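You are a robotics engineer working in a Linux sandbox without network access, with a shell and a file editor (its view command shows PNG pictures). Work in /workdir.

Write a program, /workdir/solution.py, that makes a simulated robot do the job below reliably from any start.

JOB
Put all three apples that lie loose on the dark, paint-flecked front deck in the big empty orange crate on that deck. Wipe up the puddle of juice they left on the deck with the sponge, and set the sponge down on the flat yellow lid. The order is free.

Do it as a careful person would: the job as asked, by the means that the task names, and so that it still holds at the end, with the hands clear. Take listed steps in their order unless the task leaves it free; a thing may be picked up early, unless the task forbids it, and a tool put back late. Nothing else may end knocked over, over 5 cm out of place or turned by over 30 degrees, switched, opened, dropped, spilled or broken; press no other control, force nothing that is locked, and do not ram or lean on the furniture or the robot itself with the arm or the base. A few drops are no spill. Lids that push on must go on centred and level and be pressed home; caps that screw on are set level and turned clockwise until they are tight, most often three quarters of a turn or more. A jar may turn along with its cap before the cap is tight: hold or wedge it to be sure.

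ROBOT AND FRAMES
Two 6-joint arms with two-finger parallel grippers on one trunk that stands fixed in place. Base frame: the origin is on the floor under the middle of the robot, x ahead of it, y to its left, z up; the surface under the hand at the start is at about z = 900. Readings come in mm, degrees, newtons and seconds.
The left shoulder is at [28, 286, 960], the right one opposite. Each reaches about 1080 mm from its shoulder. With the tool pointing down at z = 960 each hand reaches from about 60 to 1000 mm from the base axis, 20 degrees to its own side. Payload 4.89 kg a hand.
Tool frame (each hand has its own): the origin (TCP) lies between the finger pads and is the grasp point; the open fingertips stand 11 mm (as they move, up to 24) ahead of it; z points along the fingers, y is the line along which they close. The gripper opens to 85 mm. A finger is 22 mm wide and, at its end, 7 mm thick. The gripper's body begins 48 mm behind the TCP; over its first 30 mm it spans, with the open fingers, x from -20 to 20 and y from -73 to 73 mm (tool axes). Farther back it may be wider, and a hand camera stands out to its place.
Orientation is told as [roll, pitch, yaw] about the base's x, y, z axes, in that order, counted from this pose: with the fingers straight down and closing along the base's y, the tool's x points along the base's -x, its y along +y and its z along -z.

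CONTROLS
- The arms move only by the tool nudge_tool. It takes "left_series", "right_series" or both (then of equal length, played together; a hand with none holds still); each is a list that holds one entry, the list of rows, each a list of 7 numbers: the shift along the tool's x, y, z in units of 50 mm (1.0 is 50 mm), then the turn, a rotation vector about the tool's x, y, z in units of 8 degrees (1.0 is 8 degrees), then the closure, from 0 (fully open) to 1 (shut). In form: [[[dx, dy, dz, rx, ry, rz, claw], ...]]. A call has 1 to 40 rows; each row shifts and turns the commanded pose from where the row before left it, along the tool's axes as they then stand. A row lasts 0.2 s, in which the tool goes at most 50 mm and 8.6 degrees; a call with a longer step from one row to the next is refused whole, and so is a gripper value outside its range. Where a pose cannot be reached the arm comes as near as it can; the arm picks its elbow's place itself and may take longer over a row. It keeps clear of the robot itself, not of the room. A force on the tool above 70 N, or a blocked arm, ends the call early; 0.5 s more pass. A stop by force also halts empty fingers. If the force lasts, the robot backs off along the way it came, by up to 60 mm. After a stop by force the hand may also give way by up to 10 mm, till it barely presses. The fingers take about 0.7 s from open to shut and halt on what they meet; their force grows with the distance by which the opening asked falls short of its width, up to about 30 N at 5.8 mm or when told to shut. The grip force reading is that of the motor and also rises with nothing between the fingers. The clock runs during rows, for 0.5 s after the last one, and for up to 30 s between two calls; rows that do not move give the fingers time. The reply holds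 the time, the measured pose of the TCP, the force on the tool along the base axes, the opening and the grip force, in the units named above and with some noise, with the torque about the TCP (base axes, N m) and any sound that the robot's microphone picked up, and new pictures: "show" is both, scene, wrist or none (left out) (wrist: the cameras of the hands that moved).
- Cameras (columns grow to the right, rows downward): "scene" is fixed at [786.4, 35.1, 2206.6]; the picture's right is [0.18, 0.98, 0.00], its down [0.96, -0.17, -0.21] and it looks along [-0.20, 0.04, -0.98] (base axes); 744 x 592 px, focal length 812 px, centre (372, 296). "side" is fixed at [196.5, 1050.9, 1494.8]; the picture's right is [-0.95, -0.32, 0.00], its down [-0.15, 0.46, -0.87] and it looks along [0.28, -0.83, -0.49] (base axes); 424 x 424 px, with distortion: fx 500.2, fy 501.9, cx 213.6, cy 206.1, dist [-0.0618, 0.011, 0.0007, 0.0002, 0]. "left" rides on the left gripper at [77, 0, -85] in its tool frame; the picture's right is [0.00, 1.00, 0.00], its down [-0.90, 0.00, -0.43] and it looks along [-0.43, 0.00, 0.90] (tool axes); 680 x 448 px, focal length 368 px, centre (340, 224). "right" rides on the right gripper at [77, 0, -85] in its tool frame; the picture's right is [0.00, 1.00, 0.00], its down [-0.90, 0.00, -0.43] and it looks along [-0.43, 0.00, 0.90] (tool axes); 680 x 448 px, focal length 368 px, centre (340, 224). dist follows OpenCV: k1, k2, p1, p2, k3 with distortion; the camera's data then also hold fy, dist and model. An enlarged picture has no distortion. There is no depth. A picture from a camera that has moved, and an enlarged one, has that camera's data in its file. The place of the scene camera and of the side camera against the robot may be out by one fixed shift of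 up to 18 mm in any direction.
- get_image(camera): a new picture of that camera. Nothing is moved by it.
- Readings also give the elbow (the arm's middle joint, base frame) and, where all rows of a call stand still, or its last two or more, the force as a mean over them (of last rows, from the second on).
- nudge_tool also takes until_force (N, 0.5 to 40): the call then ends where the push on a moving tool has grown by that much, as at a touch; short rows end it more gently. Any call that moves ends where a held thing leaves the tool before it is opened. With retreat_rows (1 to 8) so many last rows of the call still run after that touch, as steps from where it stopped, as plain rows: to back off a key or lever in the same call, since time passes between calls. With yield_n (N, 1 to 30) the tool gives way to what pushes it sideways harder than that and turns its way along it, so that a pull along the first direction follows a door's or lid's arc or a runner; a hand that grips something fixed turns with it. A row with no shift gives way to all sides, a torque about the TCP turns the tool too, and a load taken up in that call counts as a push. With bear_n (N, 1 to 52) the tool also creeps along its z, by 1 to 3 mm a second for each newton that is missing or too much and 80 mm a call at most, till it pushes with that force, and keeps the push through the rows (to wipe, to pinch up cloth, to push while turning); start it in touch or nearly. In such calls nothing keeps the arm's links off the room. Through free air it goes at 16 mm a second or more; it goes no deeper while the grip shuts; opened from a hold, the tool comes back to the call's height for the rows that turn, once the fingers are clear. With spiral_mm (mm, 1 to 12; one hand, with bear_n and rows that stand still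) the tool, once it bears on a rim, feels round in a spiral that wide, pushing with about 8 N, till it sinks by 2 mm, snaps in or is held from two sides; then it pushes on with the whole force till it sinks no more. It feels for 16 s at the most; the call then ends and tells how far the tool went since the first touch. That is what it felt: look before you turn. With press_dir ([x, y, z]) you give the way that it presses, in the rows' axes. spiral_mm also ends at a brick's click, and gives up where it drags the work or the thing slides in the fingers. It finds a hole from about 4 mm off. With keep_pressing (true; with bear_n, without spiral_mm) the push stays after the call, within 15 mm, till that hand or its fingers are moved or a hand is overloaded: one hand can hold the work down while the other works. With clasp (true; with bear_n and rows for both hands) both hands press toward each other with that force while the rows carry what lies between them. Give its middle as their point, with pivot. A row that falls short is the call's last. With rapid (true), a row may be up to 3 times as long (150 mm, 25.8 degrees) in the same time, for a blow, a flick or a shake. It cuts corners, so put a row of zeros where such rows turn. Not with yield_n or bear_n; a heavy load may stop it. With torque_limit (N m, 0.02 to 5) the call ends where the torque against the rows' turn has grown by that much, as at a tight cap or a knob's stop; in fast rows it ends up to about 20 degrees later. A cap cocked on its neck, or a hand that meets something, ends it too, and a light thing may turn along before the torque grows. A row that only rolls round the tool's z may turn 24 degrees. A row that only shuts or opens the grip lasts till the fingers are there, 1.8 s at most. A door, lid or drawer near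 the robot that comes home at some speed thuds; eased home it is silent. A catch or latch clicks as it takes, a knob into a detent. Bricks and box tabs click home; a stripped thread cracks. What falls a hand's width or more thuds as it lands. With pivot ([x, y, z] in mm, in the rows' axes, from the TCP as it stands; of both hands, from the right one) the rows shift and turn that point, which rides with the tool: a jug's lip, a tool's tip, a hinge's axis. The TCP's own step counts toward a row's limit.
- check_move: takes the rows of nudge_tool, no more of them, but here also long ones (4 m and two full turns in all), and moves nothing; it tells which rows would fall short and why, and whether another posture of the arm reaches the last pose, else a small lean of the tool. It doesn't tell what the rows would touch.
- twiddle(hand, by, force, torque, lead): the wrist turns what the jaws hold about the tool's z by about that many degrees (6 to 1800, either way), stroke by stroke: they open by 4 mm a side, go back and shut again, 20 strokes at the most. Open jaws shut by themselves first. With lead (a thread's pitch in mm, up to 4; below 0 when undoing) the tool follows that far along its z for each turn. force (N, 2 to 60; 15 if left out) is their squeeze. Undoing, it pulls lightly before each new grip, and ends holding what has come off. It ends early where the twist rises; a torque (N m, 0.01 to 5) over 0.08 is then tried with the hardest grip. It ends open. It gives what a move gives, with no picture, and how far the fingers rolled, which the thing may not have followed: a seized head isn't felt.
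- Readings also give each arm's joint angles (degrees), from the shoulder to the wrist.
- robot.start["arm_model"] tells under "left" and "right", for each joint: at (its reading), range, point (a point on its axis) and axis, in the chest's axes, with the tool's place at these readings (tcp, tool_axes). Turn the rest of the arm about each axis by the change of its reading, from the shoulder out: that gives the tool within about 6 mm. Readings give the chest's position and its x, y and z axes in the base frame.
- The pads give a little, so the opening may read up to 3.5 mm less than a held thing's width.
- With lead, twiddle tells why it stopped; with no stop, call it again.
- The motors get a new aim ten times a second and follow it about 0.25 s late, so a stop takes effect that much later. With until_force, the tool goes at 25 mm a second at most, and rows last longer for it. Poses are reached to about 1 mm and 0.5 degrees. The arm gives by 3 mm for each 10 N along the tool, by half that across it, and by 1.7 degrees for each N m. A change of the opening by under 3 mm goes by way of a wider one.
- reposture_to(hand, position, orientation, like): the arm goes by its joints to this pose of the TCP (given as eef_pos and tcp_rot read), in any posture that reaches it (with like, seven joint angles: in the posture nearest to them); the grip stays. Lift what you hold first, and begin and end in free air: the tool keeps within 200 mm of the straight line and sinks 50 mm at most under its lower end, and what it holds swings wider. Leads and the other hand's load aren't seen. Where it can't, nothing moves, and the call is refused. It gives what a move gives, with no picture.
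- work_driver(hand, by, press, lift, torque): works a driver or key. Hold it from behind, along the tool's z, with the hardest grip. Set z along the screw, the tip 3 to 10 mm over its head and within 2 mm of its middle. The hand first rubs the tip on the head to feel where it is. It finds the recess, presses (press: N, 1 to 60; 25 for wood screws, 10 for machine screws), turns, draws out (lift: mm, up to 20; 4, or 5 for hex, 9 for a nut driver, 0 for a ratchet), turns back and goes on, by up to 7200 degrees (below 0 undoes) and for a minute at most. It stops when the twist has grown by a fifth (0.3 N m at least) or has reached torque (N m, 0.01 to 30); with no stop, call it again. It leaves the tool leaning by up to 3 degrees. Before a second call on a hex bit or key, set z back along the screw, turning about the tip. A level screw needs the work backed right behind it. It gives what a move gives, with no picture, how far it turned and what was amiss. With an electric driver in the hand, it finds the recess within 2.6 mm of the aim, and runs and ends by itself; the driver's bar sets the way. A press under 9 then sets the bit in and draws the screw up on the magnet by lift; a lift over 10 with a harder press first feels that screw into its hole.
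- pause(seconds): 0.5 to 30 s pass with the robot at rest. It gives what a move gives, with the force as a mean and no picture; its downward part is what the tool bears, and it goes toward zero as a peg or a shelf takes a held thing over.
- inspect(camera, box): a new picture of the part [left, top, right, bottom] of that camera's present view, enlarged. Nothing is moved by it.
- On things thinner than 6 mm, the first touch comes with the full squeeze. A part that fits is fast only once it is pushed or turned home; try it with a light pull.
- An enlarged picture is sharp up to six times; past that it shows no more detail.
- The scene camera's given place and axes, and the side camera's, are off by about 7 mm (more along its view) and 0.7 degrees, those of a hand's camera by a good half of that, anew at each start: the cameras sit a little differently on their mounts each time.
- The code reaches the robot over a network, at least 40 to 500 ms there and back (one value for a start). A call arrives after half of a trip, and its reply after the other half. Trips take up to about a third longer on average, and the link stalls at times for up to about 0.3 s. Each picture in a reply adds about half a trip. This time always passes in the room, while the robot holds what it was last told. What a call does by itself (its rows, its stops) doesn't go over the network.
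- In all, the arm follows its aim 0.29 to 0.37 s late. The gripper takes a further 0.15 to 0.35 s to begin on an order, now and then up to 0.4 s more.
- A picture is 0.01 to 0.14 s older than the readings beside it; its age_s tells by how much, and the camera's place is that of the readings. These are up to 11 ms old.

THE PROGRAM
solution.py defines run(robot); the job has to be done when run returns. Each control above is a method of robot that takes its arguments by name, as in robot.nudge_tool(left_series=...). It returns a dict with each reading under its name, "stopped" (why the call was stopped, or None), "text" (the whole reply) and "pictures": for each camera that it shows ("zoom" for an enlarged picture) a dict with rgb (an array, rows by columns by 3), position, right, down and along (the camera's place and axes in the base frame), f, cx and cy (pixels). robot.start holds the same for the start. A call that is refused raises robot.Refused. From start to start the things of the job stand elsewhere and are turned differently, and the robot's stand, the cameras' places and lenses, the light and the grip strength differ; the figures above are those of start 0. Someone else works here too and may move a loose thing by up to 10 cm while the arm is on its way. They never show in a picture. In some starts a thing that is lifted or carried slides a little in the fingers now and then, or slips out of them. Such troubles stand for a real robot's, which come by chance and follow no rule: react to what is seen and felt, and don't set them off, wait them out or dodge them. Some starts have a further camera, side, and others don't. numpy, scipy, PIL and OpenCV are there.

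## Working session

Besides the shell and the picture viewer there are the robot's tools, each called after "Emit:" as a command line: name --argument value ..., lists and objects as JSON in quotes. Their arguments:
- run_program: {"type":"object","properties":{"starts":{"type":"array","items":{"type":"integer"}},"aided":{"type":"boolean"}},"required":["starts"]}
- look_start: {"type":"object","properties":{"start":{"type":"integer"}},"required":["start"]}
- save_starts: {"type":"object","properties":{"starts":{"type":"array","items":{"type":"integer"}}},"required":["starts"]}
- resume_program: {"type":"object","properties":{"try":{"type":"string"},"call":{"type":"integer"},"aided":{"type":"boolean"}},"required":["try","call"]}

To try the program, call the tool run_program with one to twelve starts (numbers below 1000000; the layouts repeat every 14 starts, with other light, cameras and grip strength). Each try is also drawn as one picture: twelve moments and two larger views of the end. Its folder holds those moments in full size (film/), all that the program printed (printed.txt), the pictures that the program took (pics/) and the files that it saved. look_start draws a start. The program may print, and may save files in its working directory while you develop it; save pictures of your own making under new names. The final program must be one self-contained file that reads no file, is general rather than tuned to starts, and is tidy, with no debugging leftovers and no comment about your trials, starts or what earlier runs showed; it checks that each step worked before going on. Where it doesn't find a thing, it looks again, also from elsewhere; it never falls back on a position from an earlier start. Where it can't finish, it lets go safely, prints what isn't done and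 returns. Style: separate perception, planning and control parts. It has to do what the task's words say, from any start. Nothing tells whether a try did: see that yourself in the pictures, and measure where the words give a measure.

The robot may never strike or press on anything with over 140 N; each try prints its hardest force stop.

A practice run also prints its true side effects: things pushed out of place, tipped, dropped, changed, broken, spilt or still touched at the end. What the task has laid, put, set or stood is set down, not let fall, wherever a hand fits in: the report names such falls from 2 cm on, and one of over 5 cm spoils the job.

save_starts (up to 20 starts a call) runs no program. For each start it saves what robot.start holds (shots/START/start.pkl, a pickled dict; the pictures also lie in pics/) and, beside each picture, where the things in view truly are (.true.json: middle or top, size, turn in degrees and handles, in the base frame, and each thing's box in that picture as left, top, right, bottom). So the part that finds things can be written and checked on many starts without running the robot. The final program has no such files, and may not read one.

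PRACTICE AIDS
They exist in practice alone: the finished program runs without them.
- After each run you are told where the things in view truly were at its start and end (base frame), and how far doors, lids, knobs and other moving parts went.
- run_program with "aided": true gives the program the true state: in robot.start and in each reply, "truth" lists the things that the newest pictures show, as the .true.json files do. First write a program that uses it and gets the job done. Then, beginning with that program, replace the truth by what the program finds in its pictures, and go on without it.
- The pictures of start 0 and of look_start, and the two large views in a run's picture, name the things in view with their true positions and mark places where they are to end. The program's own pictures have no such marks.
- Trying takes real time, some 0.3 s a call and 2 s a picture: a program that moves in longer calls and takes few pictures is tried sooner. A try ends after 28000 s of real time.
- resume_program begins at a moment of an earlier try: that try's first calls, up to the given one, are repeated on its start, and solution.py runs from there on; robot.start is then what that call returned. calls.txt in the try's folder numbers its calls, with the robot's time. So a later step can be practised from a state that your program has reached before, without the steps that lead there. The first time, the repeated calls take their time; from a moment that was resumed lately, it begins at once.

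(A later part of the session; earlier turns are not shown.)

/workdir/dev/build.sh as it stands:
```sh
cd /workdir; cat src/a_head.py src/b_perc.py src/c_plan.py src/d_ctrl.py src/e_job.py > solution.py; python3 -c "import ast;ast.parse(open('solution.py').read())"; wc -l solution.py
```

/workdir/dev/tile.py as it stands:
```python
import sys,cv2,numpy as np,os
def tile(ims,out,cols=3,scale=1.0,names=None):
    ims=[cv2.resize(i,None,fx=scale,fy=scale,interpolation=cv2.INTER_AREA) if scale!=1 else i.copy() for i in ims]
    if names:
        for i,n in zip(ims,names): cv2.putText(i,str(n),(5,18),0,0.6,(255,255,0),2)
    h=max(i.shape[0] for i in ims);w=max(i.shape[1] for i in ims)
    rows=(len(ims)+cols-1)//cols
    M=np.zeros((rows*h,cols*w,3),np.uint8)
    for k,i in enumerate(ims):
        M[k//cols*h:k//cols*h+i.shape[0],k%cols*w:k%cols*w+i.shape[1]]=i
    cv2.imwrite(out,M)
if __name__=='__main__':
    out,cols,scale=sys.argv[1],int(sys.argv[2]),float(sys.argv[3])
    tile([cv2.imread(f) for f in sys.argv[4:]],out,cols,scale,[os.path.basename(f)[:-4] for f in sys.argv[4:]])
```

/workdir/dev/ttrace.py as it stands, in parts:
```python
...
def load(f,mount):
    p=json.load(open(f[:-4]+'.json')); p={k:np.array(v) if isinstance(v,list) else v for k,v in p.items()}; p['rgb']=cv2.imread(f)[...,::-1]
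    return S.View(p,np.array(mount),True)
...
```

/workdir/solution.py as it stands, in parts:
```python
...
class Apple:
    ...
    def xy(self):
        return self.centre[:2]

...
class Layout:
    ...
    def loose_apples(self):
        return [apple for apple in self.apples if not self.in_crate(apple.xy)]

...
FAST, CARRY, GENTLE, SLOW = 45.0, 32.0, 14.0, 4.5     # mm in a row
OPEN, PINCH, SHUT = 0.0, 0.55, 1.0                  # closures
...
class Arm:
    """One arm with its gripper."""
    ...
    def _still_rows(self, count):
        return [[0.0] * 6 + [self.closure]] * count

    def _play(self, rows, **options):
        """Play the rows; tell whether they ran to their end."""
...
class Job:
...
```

```bash
cd /workdir && cat > dev/mkinject.py <<'E'
import pickle,sys,json
plan=eval(sys.argv[1])
table={}
for s,sc in plan.items():
    d=pickle.load(open(f'shots/{s}/start.pkl','rb')); table[sc+f'@{s}']=[float(x) for x in d['pictures']['scene']['position']]
print('SCEN =',table)
print(open('dev/inject.py').read())
E
cat > dev/inject.py <<'E'
# ---- dev only: fault injection
_run2 = run
def run(robot):
    name = min(SCEN, key=lambda k: np.linalg.norm(np.array(SCEN[k]) - robot.start['pictures']['scene']['position']))
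    print('SCENARIO', name); parts = name.split('@')[0].split('+'); G = globals()
    def slip(closure, nth_grip, nth_call, frac):
        st = dict(g=0, c=0, src=None); _play = Arm._play
        def play(self, rows, **o):
            if self.source is not None and self.closure == closure:
                if self.source is not st['src']: st.update(src=self.source, g=st['g'] + 1, c=0)
                st['c'] += 1
                if st['g'] == nth_grip and st['c'] == nth_call:
                    k = max(1, int(len(rows) * frac)); key = f'{self.hand}_series'
                    r = self.robot.nudge_tool(**{key: [rows[:k]]}, **o); print('  INJECT slip at', r[self.hand + '_eef_pos'])
                    self.robot.nudge_tool(**{key: [[[0.] * 7] * 4]})
                    return _play(self, self._still_rows(2)) and False
            return _play(self, rows, **o)
        Arm._play = play
    def stale(what, nth, d):
        st = dict(n=0); _ts = Job.take_stock
        def take_stock(self):
            _ts(self); st['n'] += 1
            if st['n'] == nth:
                print('  INJECT stale', what, d)
                if what == 'apple':
                    a = min(self.layout.loose_apples(), key=lambda a: a.xy[0]); a.centre = a.centre + [*d, 0]
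                else:
                    b = getattr(self.layout, what); b.xy = b.xy + d
        Job.take_stock = take_stock
    def blind(fn, val):
        f = G[fn]; G[fn] = lambda v, *a, **k: f(v, *a, **k) if v.on_hand else val
    def weak(c):
        st = dict(n=0); _rise = Arm.rise
        def rise(self, z, speed=FAST):
            if self.source is not None and self.closure == SHUT and st['n'] == 0:
                st['n'] = 1; key = f'{self.hand}_series'; w = self.opening
                rows = [[0, 0, -0.05, 0, 0, 0, 1 - (w - 5 + 0.5 * i) / 85] for i in range(20)]
                r = self.robot.nudge_tool(**{key: [rows]}); print('  INJECT weak', r['text'][:900])
                self.readings = r
            return _rise(self, z, speed)
        Arm.rise = rise
    for p in parts: eval(p)
    _run2(robot)
E
sh dev/build.sh; cat dev/logwrap.py >> solution.py; python3 dev/mkinject.py "{15:'slip(SHUT,1,1,0.34)',16:'slip(SHUT,2,1,1.0)',17:'slip(SHUT,3,2,0.45)',18:'slip(SHUT,1,3,0.3)',19:'slip(PINCH,1,2,0.6)',20:'slip(PINCH,1,6,0.5)',21:'slip(PINCH,1,9,0.5)',22:'stale(\"apple\",1,(20,-55))+stale(\"crate\",3,(70,-40))+stale(\"sponge\",5,(-40,50))',23:'stale(\"lid\",4,(60,-70))+stale(\"apple\",2,(-12,10))',24:'blind(\"find_lid\",None)+blind(\"find_juice\",None)+blind(\"find_sponge\",None)',25:'blind(\"find_apples\",[])+blind(\"find_crate\",None)',26:'weak(0)'}" >> solution.py; python3 -c "import solution"
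```

```text
1103 solution.py
```

Emit:
run_program --starts '[15,16,17,18,19,20,21,22,23,24,25,26]'

```text
start 15: the program ran to its end; ended at 313 s after 145 calls; force stops 0; side effects: none; picture: runs/012_start15/film.png
truly, at the start (base frame, mm): apple middle [550.0, -51.0, 938.0], turned 90.0 degrees; crate middle [690.0, 353.0, 950.0], turned -18.0 degrees; apple middle [654.0, -48.0, 936.0], turned -2.0 degrees; apple middle [837.0, -15.0, 936.0], turned -174.0 degrees; sponge middle [601.0, -341.0, 916.0]; crate lid middle [840.0, -280.0, 907.0], turned 90.0 degrees
truly, at the end (base frame, mm): apple middle [571.0, 314.0, 945.0], turned -7.0 degrees; crate middle [690.0, 353.0, 950.0], turned -18.0 degrees; apple middle [692.0, 355.0, 943.0], turned -2.0 degrees; apple middle [803.0, 294.0, 943.0], turned -143.0 degrees; sponge middle [840.0, -281.0, 930.0]; crate lid middle [840.0, -280.0, 907.0], turned 90.0 degrees
SCENARIO slip(SHUT,1,1,0.34)@15
cameras calibrated, matches: {'scene': 232, 'left': 733, 'right': 610}
  INJECT slip at [550.8, -50.0, 964.8]
shift_apple broke off: the left hand did not arrive (None)
could not put the load back: something is in the way under the load
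an apple is set down in the crate
an apple is set down in the crate
an apple is set down in the crate
a round of wiping took juice off 7027 mm2
a round of wiping took juice off 6623 mm2
a round of wiping took juice off 0 mm2
the sponge is set down on the lid
the job is done

start 16: the program ran to its end; ended at 273 s after 136 calls; force stops 0; side effects: none; picture: runs/012_start16/film.png
truly, at the start (base frame, mm): apple middle [500.0, 49.0, 938.0], turned 90.0 degrees; crate middle [639.0, 446.0, 950.0], turned -163.0 degrees; apple middle [624.0, 86.0, 936.0], turned 91.0 degrees; apple middle [745.0, 73.0, 936.0], turned 169.0 degrees; sponge middle [595.0, -279.0, 916.0]; crate lid middle [790.0, -180.0, 907.0], turned 90.0 degrees
truly, at the end (base frame, mm): apple middle [641.0, 451.0, 945.0], turned 89.0 degrees; crate middle [639.0, 446.0, 950.0], turned -163.0 degrees; apple middle [754.0, 510.0, 942.0], turned 30.0 degrees; apple middle [523.0, 492.0, 943.0], turned -162.0 degrees; sponge middle [791.0, -181.0, 930.0]; crate lid middle [790.0, -180.0, 907.0], turned 90.0 degrees
SCENARIO slip(SHUT,2,1,1.0)@16
cameras calibrated, matches: {'scene': 233, 'left': 448, 'right': 303}
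an apple is set down in the crate
  INJECT slip at [625.1, 86.9, 1064.9]
shift_apple broke off: the load slipped out of the fingers
an apple is set down in the crate
an apple is set down in the crate
a round of wiping took juice off 6985 mm2
a round of wiping took juice off 6725 mm2
a round of wiping took juice off 0 mm2
the sponge is set down on the lid
the job is done

start 17: the program ran to its end; ended at 311 s after 136 calls; force stops 0; side effects: none; picture: runs/012_start17/film.png
truly, at the start (base frame, mm): apple middle [466.0, 73.0, 938.0], turned 79.0 degrees; crate middle [633.0, 506.0, 950.0], turned 14.0 degrees; apple middle [612.0, 56.0, 936.0], turned -160.0 degrees; apple middle [719.0, 60.0, 936.0], turned 90.0 degrees; sponge middle [427.0, -283.0, 916.0]; crate lid middle [771.0, -143.0, 907.0], turned 178.0 degrees
truly, at the end (base frame, mm): apple middle [629.0, 513.0, 945.0], turned 76.0 degrees; crate middle [633.0, 506.0, 950.0], turned 14.0 degrees; apple middle [743.0, 485.0, 943.0], turned -163.0 degrees; apple middle [548.0, 431.0, 943.0], turned 43.0 degrees; sponge middle [773.0, -144.0, 930.0]; crate lid middle [772.0, -144.0, 907.0], turned 178.0 degrees
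SCENARIO slip(SHUT,3,2,0.45)@17
cameras calibrated, matches: {'scene': 167, 'left': 367, 'right': 415}
an apple is set down in the crate
an apple is set down in the crate
  INJECT slip at [652.6, 198.8, 1065.3]
shift_apple broke off: the load slipped out of the fingers
an apple is set down in the crate
a round of wiping took juice off 7086 mm2
a round of wiping took juice off 6723 mm2
a round of wiping took juice off 0 mm2
the sponge is set down on the lid
the job is done

start 18: the program ran to its end; ended at 242 s after 120 calls; force stops 0; side effects: none; picture: runs/012_start18/film.png
truly, at the start (base frame, mm): apple middle [500.0, -50.0, 938.0], turned 90.0 degrees; crate middle [632.0, 304.0, 950.0], turned 96.0 degrees; apple middle [642.0, -23.0, 936.0], turned -167.0 degrees; apple middle [794.0, -37.0, 936.0], turned -15.0 degrees; sponge middle [491.0, -396.0, 916.0]; crate lid middle [799.0, -305.0, 907.0], turned 0.0 degrees
truly, at the end (base frame, mm): apple middle [551.0, 228.0, 943.0], turned -60.0 degrees; crate middle [632.0, 304.0, 950.0], turned 96.0 degrees; apple middle [653.0, 329.0, 943.0], turned -166.0 degrees; apple middle [667.0, 209.0, 943.0], turned 15.0 degrees; sponge middle [801.0, -305.0, 930.0]; crate lid middle [799.0, -305.0, 907.0], turned 0.0 degrees
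SCENARIO slip(SHUT,1,3,0.3)@18
cameras calibrated, matches: {'scene': 301, 'left': 440, 'right': 682}
  INJECT slip at [629.6, 304.9, 1041.9]
shift_apple broke off: the load slipped out of the fingers
an apple is set down in the crate
an apple is set down in the crate
a round of wiping took juice off 6961 mm2
a round of wiping took juice off 6942 mm2
a round of wiping took juice off 0 mm2
the sponge is set down on the lid
the job is done

start 19: the program ran to its end; ended at 268 s after 135 calls; force stops 0; side effects: none; picture: runs/012_start19/film.png
truly, at the start (base frame, mm): apple middle [528.0, 34.0, 938.0], turned -51.0 degrees; crate middle [665.0, 384.0, 950.0], turned -5.0 degrees; apple middle [667.0, 27.0, 936.0], turned 49.0 degrees; apple middle [788.0, 11.0, 936.0], turned 180.0 degrees; sponge middle [553.0, -284.0, 916.0]; crate lid middle [885.0, -263.0, 907.0], turned 0.0 degrees
truly, at the end (base frame, mm): apple middle [665.0, 386.0, 945.0], turned -50.0 degrees; crate middle [665.0, 384.0, 950.0], turned -5.0 degrees; apple middle [793.0, 402.0, 943.0], turned 49.0 degrees; apple middle [542.0, 396.0, 943.0], turned 120.0 degrees; sponge middle [886.0, -262.0, 930.0]; crate lid middle [885.0, -263.0, 907.0], turned 0.0 degrees
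SCENARIO slip(PINCH,1,2,0.6)@19
cameras calibrated, matches: {'scene': 221, 'left': 580, 'right': 516}
an apple is set down in the crate
an apple is set down in the crate
an apple is set down in the crate
  INJECT slip at [575.1, -304.9, 966.1]
use_sponge broke off: the load slipped out of the fingers
a round of wiping took juice off 7230 mm2
a round of wiping took juice off 6319 mm2
a round of wiping took juice off 0 mm2
the sponge is set down on the lid
the job is done

start 20: the program ran to its end; ended at 286 s after 145 calls; force stops 0; side effects: none; picture: runs/012_start20/film.png
truly, at the start (base frame, mm): apple middle [484.0, -50.0, 938.0], turned 155.0 degrees; crate middle [601.0, 319.0, 950.0], turned -101.0 degrees; apple middle [606.0, -35.0, 936.0], turned 63.0 degrees; apple middle [736.0, -46.0, 936.0], turned -110.0 degrees; sponge middle [472.0, -327.0, 916.0]; crate lid middle [806.0, -291.0, 907.0], turned 92.0 degrees
truly, at the end (base frame, mm): apple middle [600.0, 319.0, 945.0], turned 155.0 degrees; crate middle [601.0, 319.0, 950.0], turned -101.0 degrees; apple middle [669.0, 407.0, 943.0], turned 63.0 degrees; apple middle [631.0, 215.0, 943.0], turned -139.0 degrees; sponge middle [807.0, -292.0, 930.0]; crate lid middle [806.0, -291.0, 907.0], turned 92.0 degrees
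SCENARIO slip(PINCH,1,6,0.5)@20
cameras calibrated, matches: {'scene': 132, 'left': 148, 'right': 333}
an apple is set down in the crate
an apple is set down in the crate
an apple is set down in the crate
  INJECT slip at [515.2, -152.0, 933.1]
use_sponge broke off: the stroke was stopped (None)
a round of wiping took juice off 1285 mm2
a round of wiping took juice off 474 mm2
a round of wiping took juice off 0 mm2
the sponge is set down on the lid
the job is done

start 21: the program ran to its end; ended at 256 s after 126 calls; force stops 0; side effects: none; picture: runs/012_start21/film.png
truly, at the start (base frame, mm): apple middle [510.0, -24.0, 938.0], turned 5.0 degrees; crate middle [625.0, 322.0, 950.0], turned 90.0 degrees; apple middle [650.0, 13.0, 936.0], turned 163.0 degrees; apple middle [769.0, 10.0, 936.0], turned 90.0 degrees; sponge middle [543.0, -271.0, 916.0]; crate lid middle [790.0, -230.0, 907.0], turned 90.0 degrees
truly, at the end (base frame, mm): apple middle [626.0, 323.0, 945.0], turned 5.0 degrees; crate middle [625.0, 322.0, 950.0], turned 90.0 degrees; apple middle [623.0, 468.0, 943.0], turned 163.0 degrees; apple middle [647.0, 194.0, 943.0], turned 0.0 degrees; sponge middle [790.0, -232.0, 930.0]; crate lid middle [790.0, -230.0, 907.0], turned 90.0 degrees
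SCENARIO slip(PINCH,1,9,0.5)@21
cameras calibrated, matches: {'scene': 235, 'left': 358, 'right': 647}
an apple is set down in the crate
an apple is set down in the crate
an apple is set down in the crate
  INJECT slip at [546.7, -275.4, 965.6]
use_sponge broke off: the load slipped out of the fingers
a round of wiping took juice off 0 mm2
the sponge is set down on the lid
the job is done

start 22: the program ran to its end; ended at 312 s after 149 calls; force stops 1, the hardest at 74 N; side effects: none; picture: runs/012_start22/film.png
truly, at the start (base frame, mm): apple middle [514.0, 52.0, 938.0], turned -100.0 degrees; crate middle [625.0, 372.0, 950.0], turned 90.0 degrees; apple middle [627.0, 50.0, 936.0], turned 90.0 degrees; apple middle [769.0, 60.0, 936.0], turned 90.0 degrees; sponge middle [519.0, -241.0, 916.0]; crate lid middle [801.0, -154.0, 907.0], turned 177.0 degrees
truly, at the end (base frame, mm): apple middle [622.0, 376.0, 944.0], turned -97.0 degrees; crate middle [625.0, 372.0, 950.0], turned 90.0 degrees; apple middle [701.0, 277.0, 943.0], turned 34.0 degrees; apple middle [604.0, 499.0, 943.0], turned 94.0 degrees; sponge middle [801.0, -155.0, 930.0]; crate lid middle [801.0, -154.0, 907.0], turned 177.0 degrees
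SCENARIO stale("apple",1,(20,-55))+stale("crate",3,(70,-40))+stale("sponge",5,(-40,50))@22
cameras calibrated, matches: {'scene': 225, 'left': 401, 'right': 531}
  INJECT stale apple (20, -55)
shift_apple broke off: the apple is no longer where it was seen
an apple is set down in the crate
  INJECT stale crate (70, -40)
shift_apple broke off: the left hand did not arrive (stopped in row 2 (left hand): the force on the tool passed its limit at 74 N (the readings are from after the stop); the commanded pose is now the measured one)
an apple is set down in the crate
  INJECT stale sponge (-40, 50)
an apple is set down in the crate
a round of wiping took juice off 7069 mm2
a round of wiping took juice off 6014 mm2
a round of wiping took juice off 0 mm2
the sponge is set down on the lid
the job is done

start 23: the program ran to its end; ended at 244 s after 121 calls; force stops 0; side effects: none; picture: runs/012_start23/film.png
truly, at the start (base frame, mm): apple middle [446.0, -75.0, 938.0], turned -6.0 degrees; crate middle [575.0, 272.0, 950.0], turned 90.0 degrees; apple middle [578.0, -50.0, 936.0], turned 90.0 degrees; apple middle [701.0, -55.0, 936.0], turned 91.0 degrees; sponge middle [425.0, -345.0, 916.0]; crate lid middle [739.0, -299.0, 907.0], turned -90.0 degrees
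truly, at the end (base frame, mm): apple middle [576.0, 272.0, 945.0], turned -6.0 degrees; crate middle [575.0, 272.0, 950.0], turned 90.0 degrees; apple middle [548.0, 401.0, 943.0], turned 90.0 degrees; apple middle [650.0, 175.0, 943.0], turned 31.0 degrees; sponge middle [740.0, -299.0, 930.0]; crate lid middle [739.0, -299.0, 907.0], turned -90.0 degrees
SCENARIO stale("lid",4,(60,-70))+stale("apple",2,(-12,10))@23
cameras calibrated, matches: {'scene': 266, 'left': 141, 'right': 493}
an apple is set down in the crate
  INJECT stale apple (-12, 10)
an apple is set down in the crate
an apple is set down in the crate
  INJECT stale lid (60, -70)
a round of wiping took juice off 7233 mm2
a round of wiping took juice off 6745 mm2
a round of wiping took juice off 0 mm2
the sponge is set down on the lid
the job is done

start 24: the program ran to its end; ended at 351 s after 164 calls; force stops 0; side effects: none; picture: runs/012_start24/film.png
truly, at the start (base frame, mm): apple middle [491.0, -12.0, 938.0], turned -67.0 degrees; crate middle [625.0, 322.0, 950.0], turned 90.0 degrees; apple middle [612.0, 5.0, 936.0], turned -59.0 degrees; apple middle [769.0, 10.0, 936.0], turned 90.0 degrees; sponge middle [481.0, -303.0, 916.0]; crate lid middle [787.0, -247.0, 907.0], turned -90.0 degrees
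truly, at the end (base frame, mm): apple middle [625.0, 319.0, 945.0], turned -67.0 degrees; crate middle [625.0, 322.0, 950.0], turned 90.0 degrees; apple middle [626.0, 447.0, 943.0], turned -59.0 degrees; apple middle [675.0, 194.0, 943.0], turned 0.0 degrees; sponge middle [790.0, -250.0, 930.0]; crate lid middle [787.0, -247.0, 907.0], turned -90.0 degrees
SCENARIO blind("find_lid",None)+blind("find_juice",None)+blind("find_sponge",None)@24
cameras calibrated, matches: {'scene': 272, 'left': 324, 'right': 554}
looking for the lid, the sponge, the juice with the left hand
looking for the sponge with the left hand
looking for the sponge with the left hand
looking for the sponge with the right hand
an apple is set down in the crate
looking for the lid, the sponge with the left hand
looking for the sponge with the left hand
looking for the sponge with the left hand
looking for the sponge with the right hand
an apple is set down in the crate
looking for the lid, the sponge with the left hand
looking for the sponge with the left hand
looking for the sponge with the left hand
looking for the sponge with the right hand
an apple is set down in the crate
looking for the lid, the sponge with the left hand
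looking for the sponge with the left hand
looking for the sponge with the left hand
looking for the sponge with the right hand
a round of wiping took juice off 6383 mm2
a round of wiping took juice off 6112 mm2
a round of wiping took juice off 52 mm2
the sponge is set down on the lid
looking for the lid, the sponge with the left hand
the job is done

start 25: the program ran to its end; ended at 327 s after 144 calls; force stops 0; side effects: none; picture: runs/012_start25/film.png
truly, at the start (base frame, mm): apple middle [500.0, -1.0, 938.0], turned 90.0 degrees; crate middle [611.0, 317.0, 950.0], turned 2.0 degrees; apple middle [612.0, -1.0, 936.0], turned -85.0 degrees; apple middle [714.0, 18.0, 936.0], turned 99.0 degrees; sponge middle [582.0, -341.0, 916.0]; crate lid middle [817.0, -254.0, 907.0], turned -80.0 degrees
truly, at the end (base frame, mm): apple middle [613.0, 326.0, 945.0], turned 89.0 degrees; crate middle [611.0, 317.0, 950.0], turned 2.0 degrees; apple middle [738.0, 329.0, 943.0], turned -85.0 degrees; apple middle [510.0, 397.0, 943.0], turned -170.0 degrees; sponge middle [819.0, -254.0, 930.0]; crate lid middle [817.0, -254.0, 907.0], turned -80.0 degrees
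SCENARIO blind("find_apples",[])+blind("find_crate",None)@25
cameras calibrated, matches: {'scene': 342, 'left': 541, 'right': 665}
looking for the crate, an apple with the left hand
an apple is set down in the crate
looking for the crate, an apple with the left hand
looking for an apple with the left hand
an apple is set down in the crate
looking for the crate, an apple with the left hand
looking for an apple with the left hand
an apple is set down in the crate
looking for the crate, an apple with the left hand
looking for an apple with the left hand
a round of wiping took juice off 7076 mm2
a round of wiping took juice off 6288 mm2
a round of wiping took juice off 0 mm2
the sponge is set down on the lid
looking for the crate, an apple with the left hand
looking for an apple with the left hand
the job is done

start 26: the program ran to its end; ended at 272 s after 134 calls; force stops 0; side effects: none; picture: runs/012_start26/film.png
truly, at the start (base frame, mm): apple middle [469.0, 36.0, 938.0], turned -156.0 degrees; crate middle [613.0, 391.0, 950.0], turned -84.0 degrees; apple middle [627.0, 0.0, 936.0], turned 90.0 degrees; apple middle [745.0, 27.0, 936.0], turned 117.0 degrees; sponge middle [558.0, -352.0, 916.0]; crate lid middle [824.0, -258.0, 907.0], turned 87.0 degrees
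truly, at the end (base frame, mm): apple middle [700.0, 304.0, 945.0], turned 116.0 degrees; crate middle [613.0, 391.0, 950.0], turned -84.0 degrees; apple middle [613.0, 393.0, 943.0], turned 89.0 degrees; apple middle [653.0, 498.0, 943.0], turned 117.0 degrees; sponge middle [824.0, -260.0, 930.0]; crate lid middle [824.0, -258.0, 907.0], turned 87.0 degrees
SCENARIO weak(0)@26
cameras calibrated, matches: {'scene': 350, 'left': 581, 'right': 671}
  INJECT weak time: 59.8
left_eef_pos: [470.4, 35.6, 982.2]
left_tcp_rot: [-0.2, 0.0, 110.0]
left_wrist_force: [0.5, 0.2, 0.1]
left_moment: [-0.01, -0.01, -0.03]
left_opening: 78.2
left_grip_force: 0.1
left_joint angles: [29.4, 11.5, 0.0, 101.4, 113.0, 90.2, 139.4]
left_elbow: [132.9, 369.5, 1375.4]
right_eef_pos: [388.5, -589.1, 1199.5]
right_tcp_rot: [0.0, -0.1, 0.0]
right_wrist_force: [0.3, -0.1, 0.6]
right_moment: [0.0, -0.01, -0.05]
right_opening: 85.3
right_grip_force: 0.1
right_joint angles: [-48.6, -19.2, 0.0, 97.5, 78.3, 89.9, -48.6]
right_elbow: [-26.8, -310.4, 1364.3]
left joints allow a turn about the tool's z of: [310.0, -30.0]
chest position: [0.1, 0.0, 959.9]
chest axes: [[1.0, 0.0, 0.0], [0.0, 1.0, 0.0], [0.0, 0.0, 1.0]]
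shift_apple broke off: the load slipped out of the fingers
an apple is set down in the crate
an apple is set down in the crate
an apple is set down in the crate
a round of wiping took juice off 6977 mm2
a round of wiping took juice off 7030 mm2
a round of wiping took juice off 0 mm2
the sponge is set down on the lid
the job is done
```

```bash
cd /workdir && grep -n -B12 -A14 "passed its limit" runs/012_start22/log.txt | cut -c1-190; echo; sed -n 27,52p runs/012_start15/log.txt | cut -c1-170; ls runs/012_start22/pics | grep png | tr '\n' ' '
```

```text
52-44 t 95.8 l 5  [627.4, 41.0, 1001.9] [0.3, -7.9, 89.8] F [0.6, -0.2, 0.0] open 84.9 grip 0.2 
53-45 get_image {'camera': 'left'}
54-   apple [628.9  48.  937. ] grip point [628.6  48.  937. ] w 66.3..75.6 at 95, across 75.6
55-46 t 97.9 l 6 {'until_force': 6} [629.6, 44.8, 977.4] [-0.3, -8.3, 90.4] F [0.5, 0.9, -0.7] open 84.9 grip 0.1 
56-47 t 99.9 l 6 {'until_force': 6} [628.1, 46.7, 954.2] [-0.2, -7.9, 89.9] F [0.5, -0.3, 0.9] open 84.9 grip 0.1 
57-48 t 101.7 l 5 {'until_force': 6} [628.1, 52.3, 932.8] [0.3, -8.0, 89.8] F [-0.7, 0.1, 0.4] open 84.9 grip 0.0 
58-49 t 104.0 l 2  [628.7, 51.8, 933.5] [0.4, -7.9, 89.8] F [-1.2, 0.1, 2.3] open 76.9 grip 34.4 
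59-50 t 106.2 l 7  [626.7, 52.7, 1064.8] [0.4, -8.0, 89.8] F [0.5, -0.3, -1.6] open 76.9 grip 35.0 
60-51 t 109.1 l 11  [721.8, 310.5, 1064.5] [-0.2, -8.1, 89.9] F [-0.2, -0.3, -2.1] open 76.9 grip 34.8 
61-52 get_image {'camera': 'scene'}
62-53 t 112.0 l 6  [627.0, 378.0, 1065.4] [-0.2, -8.1, 90.3] F [-0.3, 0.0, -2.0] open 76.9 grip 35.0 
63-54 t 114.2 l 7  [627.0, 375.2, 1004.1] [-0.7, -7.7, 90.0] F [-1.7, 0.6, 48.3] open 77.6 grip 35.0 
64:55 t 115.3 l 2  [629.0, 375.6, 1004.0] [-0.5, -7.0, 89.9] F [-1.0, 1.0, 5.2] open 76.3 grip 32.4 stopped in row 2 (left hand): the force on the tool passed its limit at 74 N (the readings
65-56 t 116.9 l 4  [629.6, 375.8, 1062.4] [-0.4, -7.1, 89.9] F [-0.6, 0.0, -2.1] open 76.3 grip 31.7 
66-57 t 120.3 l 13  [629.8, 52.5, 1065.4] [0.6, -8.0, 89.9] F [0.9, -1.0, -1.6] open 76.3 grip 31.8 
67-58 t 122.3 l 6  [627.7, 51.3, 966.0] [0.2, -8.0, 89.9] F [0.3, -0.3, -2.8] open 76.3 grip 32.3 
68-59 t 125.3 l 12 {'until_force': 3} [628.5, 50.5, 926.8] [0.3, -8.0, 89.9] F [0.2, -0.9, -2.7] open 76.3 grip 31.9 stopped in row 11 (left hand): the force on the tool changed by as much a
69-60 t 126.3 l 3 {'until_force': 3} [628.3, 50.6, 926.8] [0.3, -8.0, 89.9] F [0.2, -1.3, -2.0] open 76.3 grip 32.2 stopped in row 2 (left hand): the force on the tool changed by as much as 
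70-61 t 127.9 l 2  [628.3, 50.6, 926.8] [0.3, -8.0, 89.4] F [0.3, 0.9, 0.4] open 85.4 grip 0.1 
71-62 t 130.9 l 11 {'until_force': 20} [627.0, 44.5, 971.3] [0.3, -8.0, 89.4] F [-0.3, 1.0, 0.9] open 85.4 grip 0.0 
72-63 t 132.7 l 5  [628.9, 44.4, 1065.0] [0.3, -8.0, 89.4] F [-1.3, 0.5, -0.5] open 85.4 grip 0.1 
73-64 t 136.7 l 16  [388.1, 588.5, 1196.7] [-0.3, 0.3, 0.1] F [-0.4, 1.0, 0.8] open 85.4 grip 0.0 
74-65 get_image {'camera': 'scene'}
75-66 t 142.6 l 18  [791.5, 103.4, 1082.4] [0.1, 7.9, 60.3] F [-0.2, -0.4, -0.1] open 85.4 grip 0.1 
76-67 get_image {'camera': 'left'}
77-   apple [769.4  60.9 937. ] grip point [769.2  61.1 937. ] w 76.2..79.5 at 105, across 77.7
78-   grip planned [769.4  60.9 933.    6.9  -4.   60. ]

22 get_image {'camera': 'left'}
   apple [554.6 -49.9 937. ] grip point [554.6 -50.1 937. ] w 78.5..85.6 at 165, across 85.6
23 t 51.1 l 6 {'until_force': 6} [549.2, -47.8, 975.0] [0.1, 0.0, -10.2] F [0.6, 0.3, -0.2] open 85.0 grip 0.1 
24 t 53.0 l 5 {'until_force': 6} [551.8, -49.9, 956.3] [0.1, 0.0, -10.2] F [1.0, 0.1, -0.5] open 85.0 grip 0.1 
25 t 55.1 l 6 {'until_force': 6} [551.0, -50.4, 932.4] [0.1, 0.1, -9.7] F [0.8, 0.0, 0.7] open 85.0 grip 0.1 
26 t 57.6 l 2  [550.8, -50.1, 933.3] [0.2, -0.1, -9.6] F [-0.7, -0.4, 2.9] open 75.3 grip 39.4 
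27 t 58.9 l 2  [550.8, -50.0, 964.8] [0.1, 0.0, -9.6] F [1.0, -0.3, -2.6] open 75.3 grip 38.6 
28 t 61.0 l 4  [550.9, -49.9, 964.5] [0.1, 0.0, -9.6] F [0.2, 0.7, -0.4] open 85.2 grip 0.1 
29 t 63.5 l 2  [551.0, -49.7, 965.1] [0.1, 0.0, -9.6] F [0.4, 2.1, -0.3] open 74.2 grip 38.9 
30 t 65.6 l 6  [551.3, -49.1, 1064.7] [0.1, 0.0, -9.7] F [-0.5, 0.4, -3.3] open 74.2 grip 38.0 
31 t 66.7 l 1  [551.4, -49.8, 1065.1] [0.1, 0.0, -9.7] F [0.0, -0.6, -2.7] open 74.2 grip 37.8 
32 t 68.8 l 6  [550.9, -50.2, 968.0] [0.3, -0.4, -9.7] F [-1.0, 0.7, -2.9] open 74.2 grip 38.2 
33 t 70.2 l 13 {'until_force': 3} [551.0, -50.2, 965.3] [0.3, -0.4, -9.6] F [-0.1, 0.1, -0.7] open 74.2 grip 38.2 stopped in row 3 (left hand): the force on the tool chan
34 t 71.5 l 12 {'until_force': 3} [551.2, -50.2, 965.3] [0.3, -0.4, -9.6] F [-0.7, -0.5, -2.0] open 74.2 grip 38.1 stopped in row 2 (left hand): the force on the tool cha
35 t 72.7 l 12 {'until_force': 3} [551.5, -50.0, 965.2] [0.3, -0.4, -9.6] F [0.3, 1.4, -2.5] open 74.2 grip 38.1 stopped in row 2 (left hand): the force on the tool chang
36 t 73.9 l 12 {'until_force': 3} [551.4, -51.0, 965.3] [0.3, -0.4, -9.7] F [-0.4, -0.3, -2.5] open 74.2 grip 38.4 stopped in row 2 (left hand): the force on the tool cha
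37 t 75.1 l 12 {'until_force': 3} [551.4, -50.9, 965.3] [0.3, -0.4, -9.6] F [0.2, -0.4, -1.9] open 74.2 grip 38.3 stopped in row 2 (left hand): the force on the tool chan
38 t 77.0 l 2  [551.6, -51.0, 965.5] [0.2, 0.1, -9.6] F [-0.2, 0.1, 0.0] open 85.3 grip 0.0 
39 t 79.0 l 5  [550.9, -50.6, 1064.0] [0.2, 0.1, -9.7] F [0.1, -0.2, -0.5] open 85.3 grip 0.1 
40 t 83.3 l 17  [389.3, 589.2, 1198.7] [0.2, -0.5, 0.1] F [-0.2, 1.1, 0.3] open 85.3 grip 0.1 
41 get_image {'camera': 'scene'}
42 t 89.6 l 19  [696.3, -24.7, 1080.2] [0.1, 8.6, 30.0] F [-0.9, 0.1, -0.5] open 85.3 grip 0.0 
43 get_image {'camera': 'left'}
   apple [654.6 -48.9 937. ] grip point [654.5 -48.9 937. ] w 74.7..78.0 at 40, across 77.8
   grip planned [654.6 -48.9 933.    0.    0.  -50. ]
44 t 94.4 l 14  [656.4, -48.5, 1065.7] [0.1, -0.2, -50.1] F [-0.2, -0.3, -0.3] open 85.3 grip 0.1 
000_left.png 000_right.png 000_scene.png 000_side.png 004_left.png 006_left.png 009_left.png 013_right.png 015_right.png 018_right.png 020_zoom.png 021_scene.png 024_left.png 026_scene.png 029_left.png 033_left.png 042_scene.png 051_scene.png 054_left.png 058_left.png 067_scene.png 083_scene.png 085_left.png 089_left.png 098_scene.png 106_scene.png 108_left.png 112_left.png 120_scene.png 128_scene.png 131_right.png 138_scene.png 139_zoom.png 148_scene.png 149_zoom.png 158_scene.png 159_zoom.png 168_scene.png 169_zoom.png 171_scene.png 178_scene.png 
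```

View /workdir/runs/012_start22/film.png

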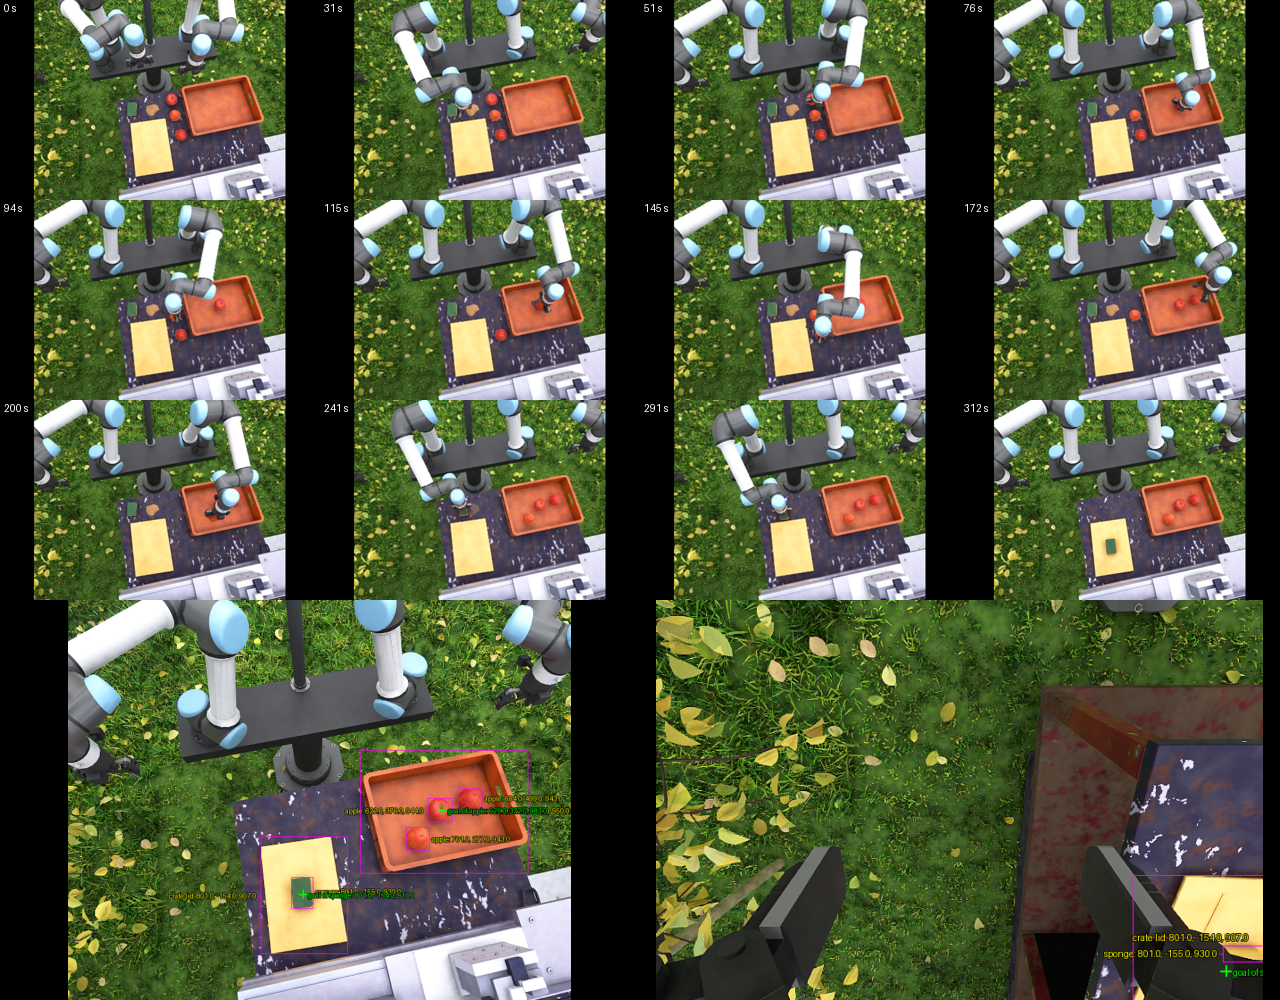

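```bash
cd /workdir && python3 - <<'E'
import glob,cv2,sys,numpy as np
sys.path.insert(0,'dev')
from tile import tile
ims=[];names=[]
for n in [19,20,21,24]:
    z=sorted(glob.glob(f'runs/012_start{n}/pics/*_zoom.png'))[1:]
    z=z+[None]*(5-len(z))
    for f in z: ims.append(cv2.resize(cv2.imread(f),(260,260),interpolation=cv2.INTER_AREA) if f else np.zeros((260,260,3),np.uint8)); names.append(n)
ims[4]=cv2.resize(cv2.imread('runs/012_start22/pics/067_scene.png')[170:430,370:630],(260,260)); names[4]='22/067'
tile(ims,'/tmp/t.png',5,1,names)
E
```

```text
(no output)
```

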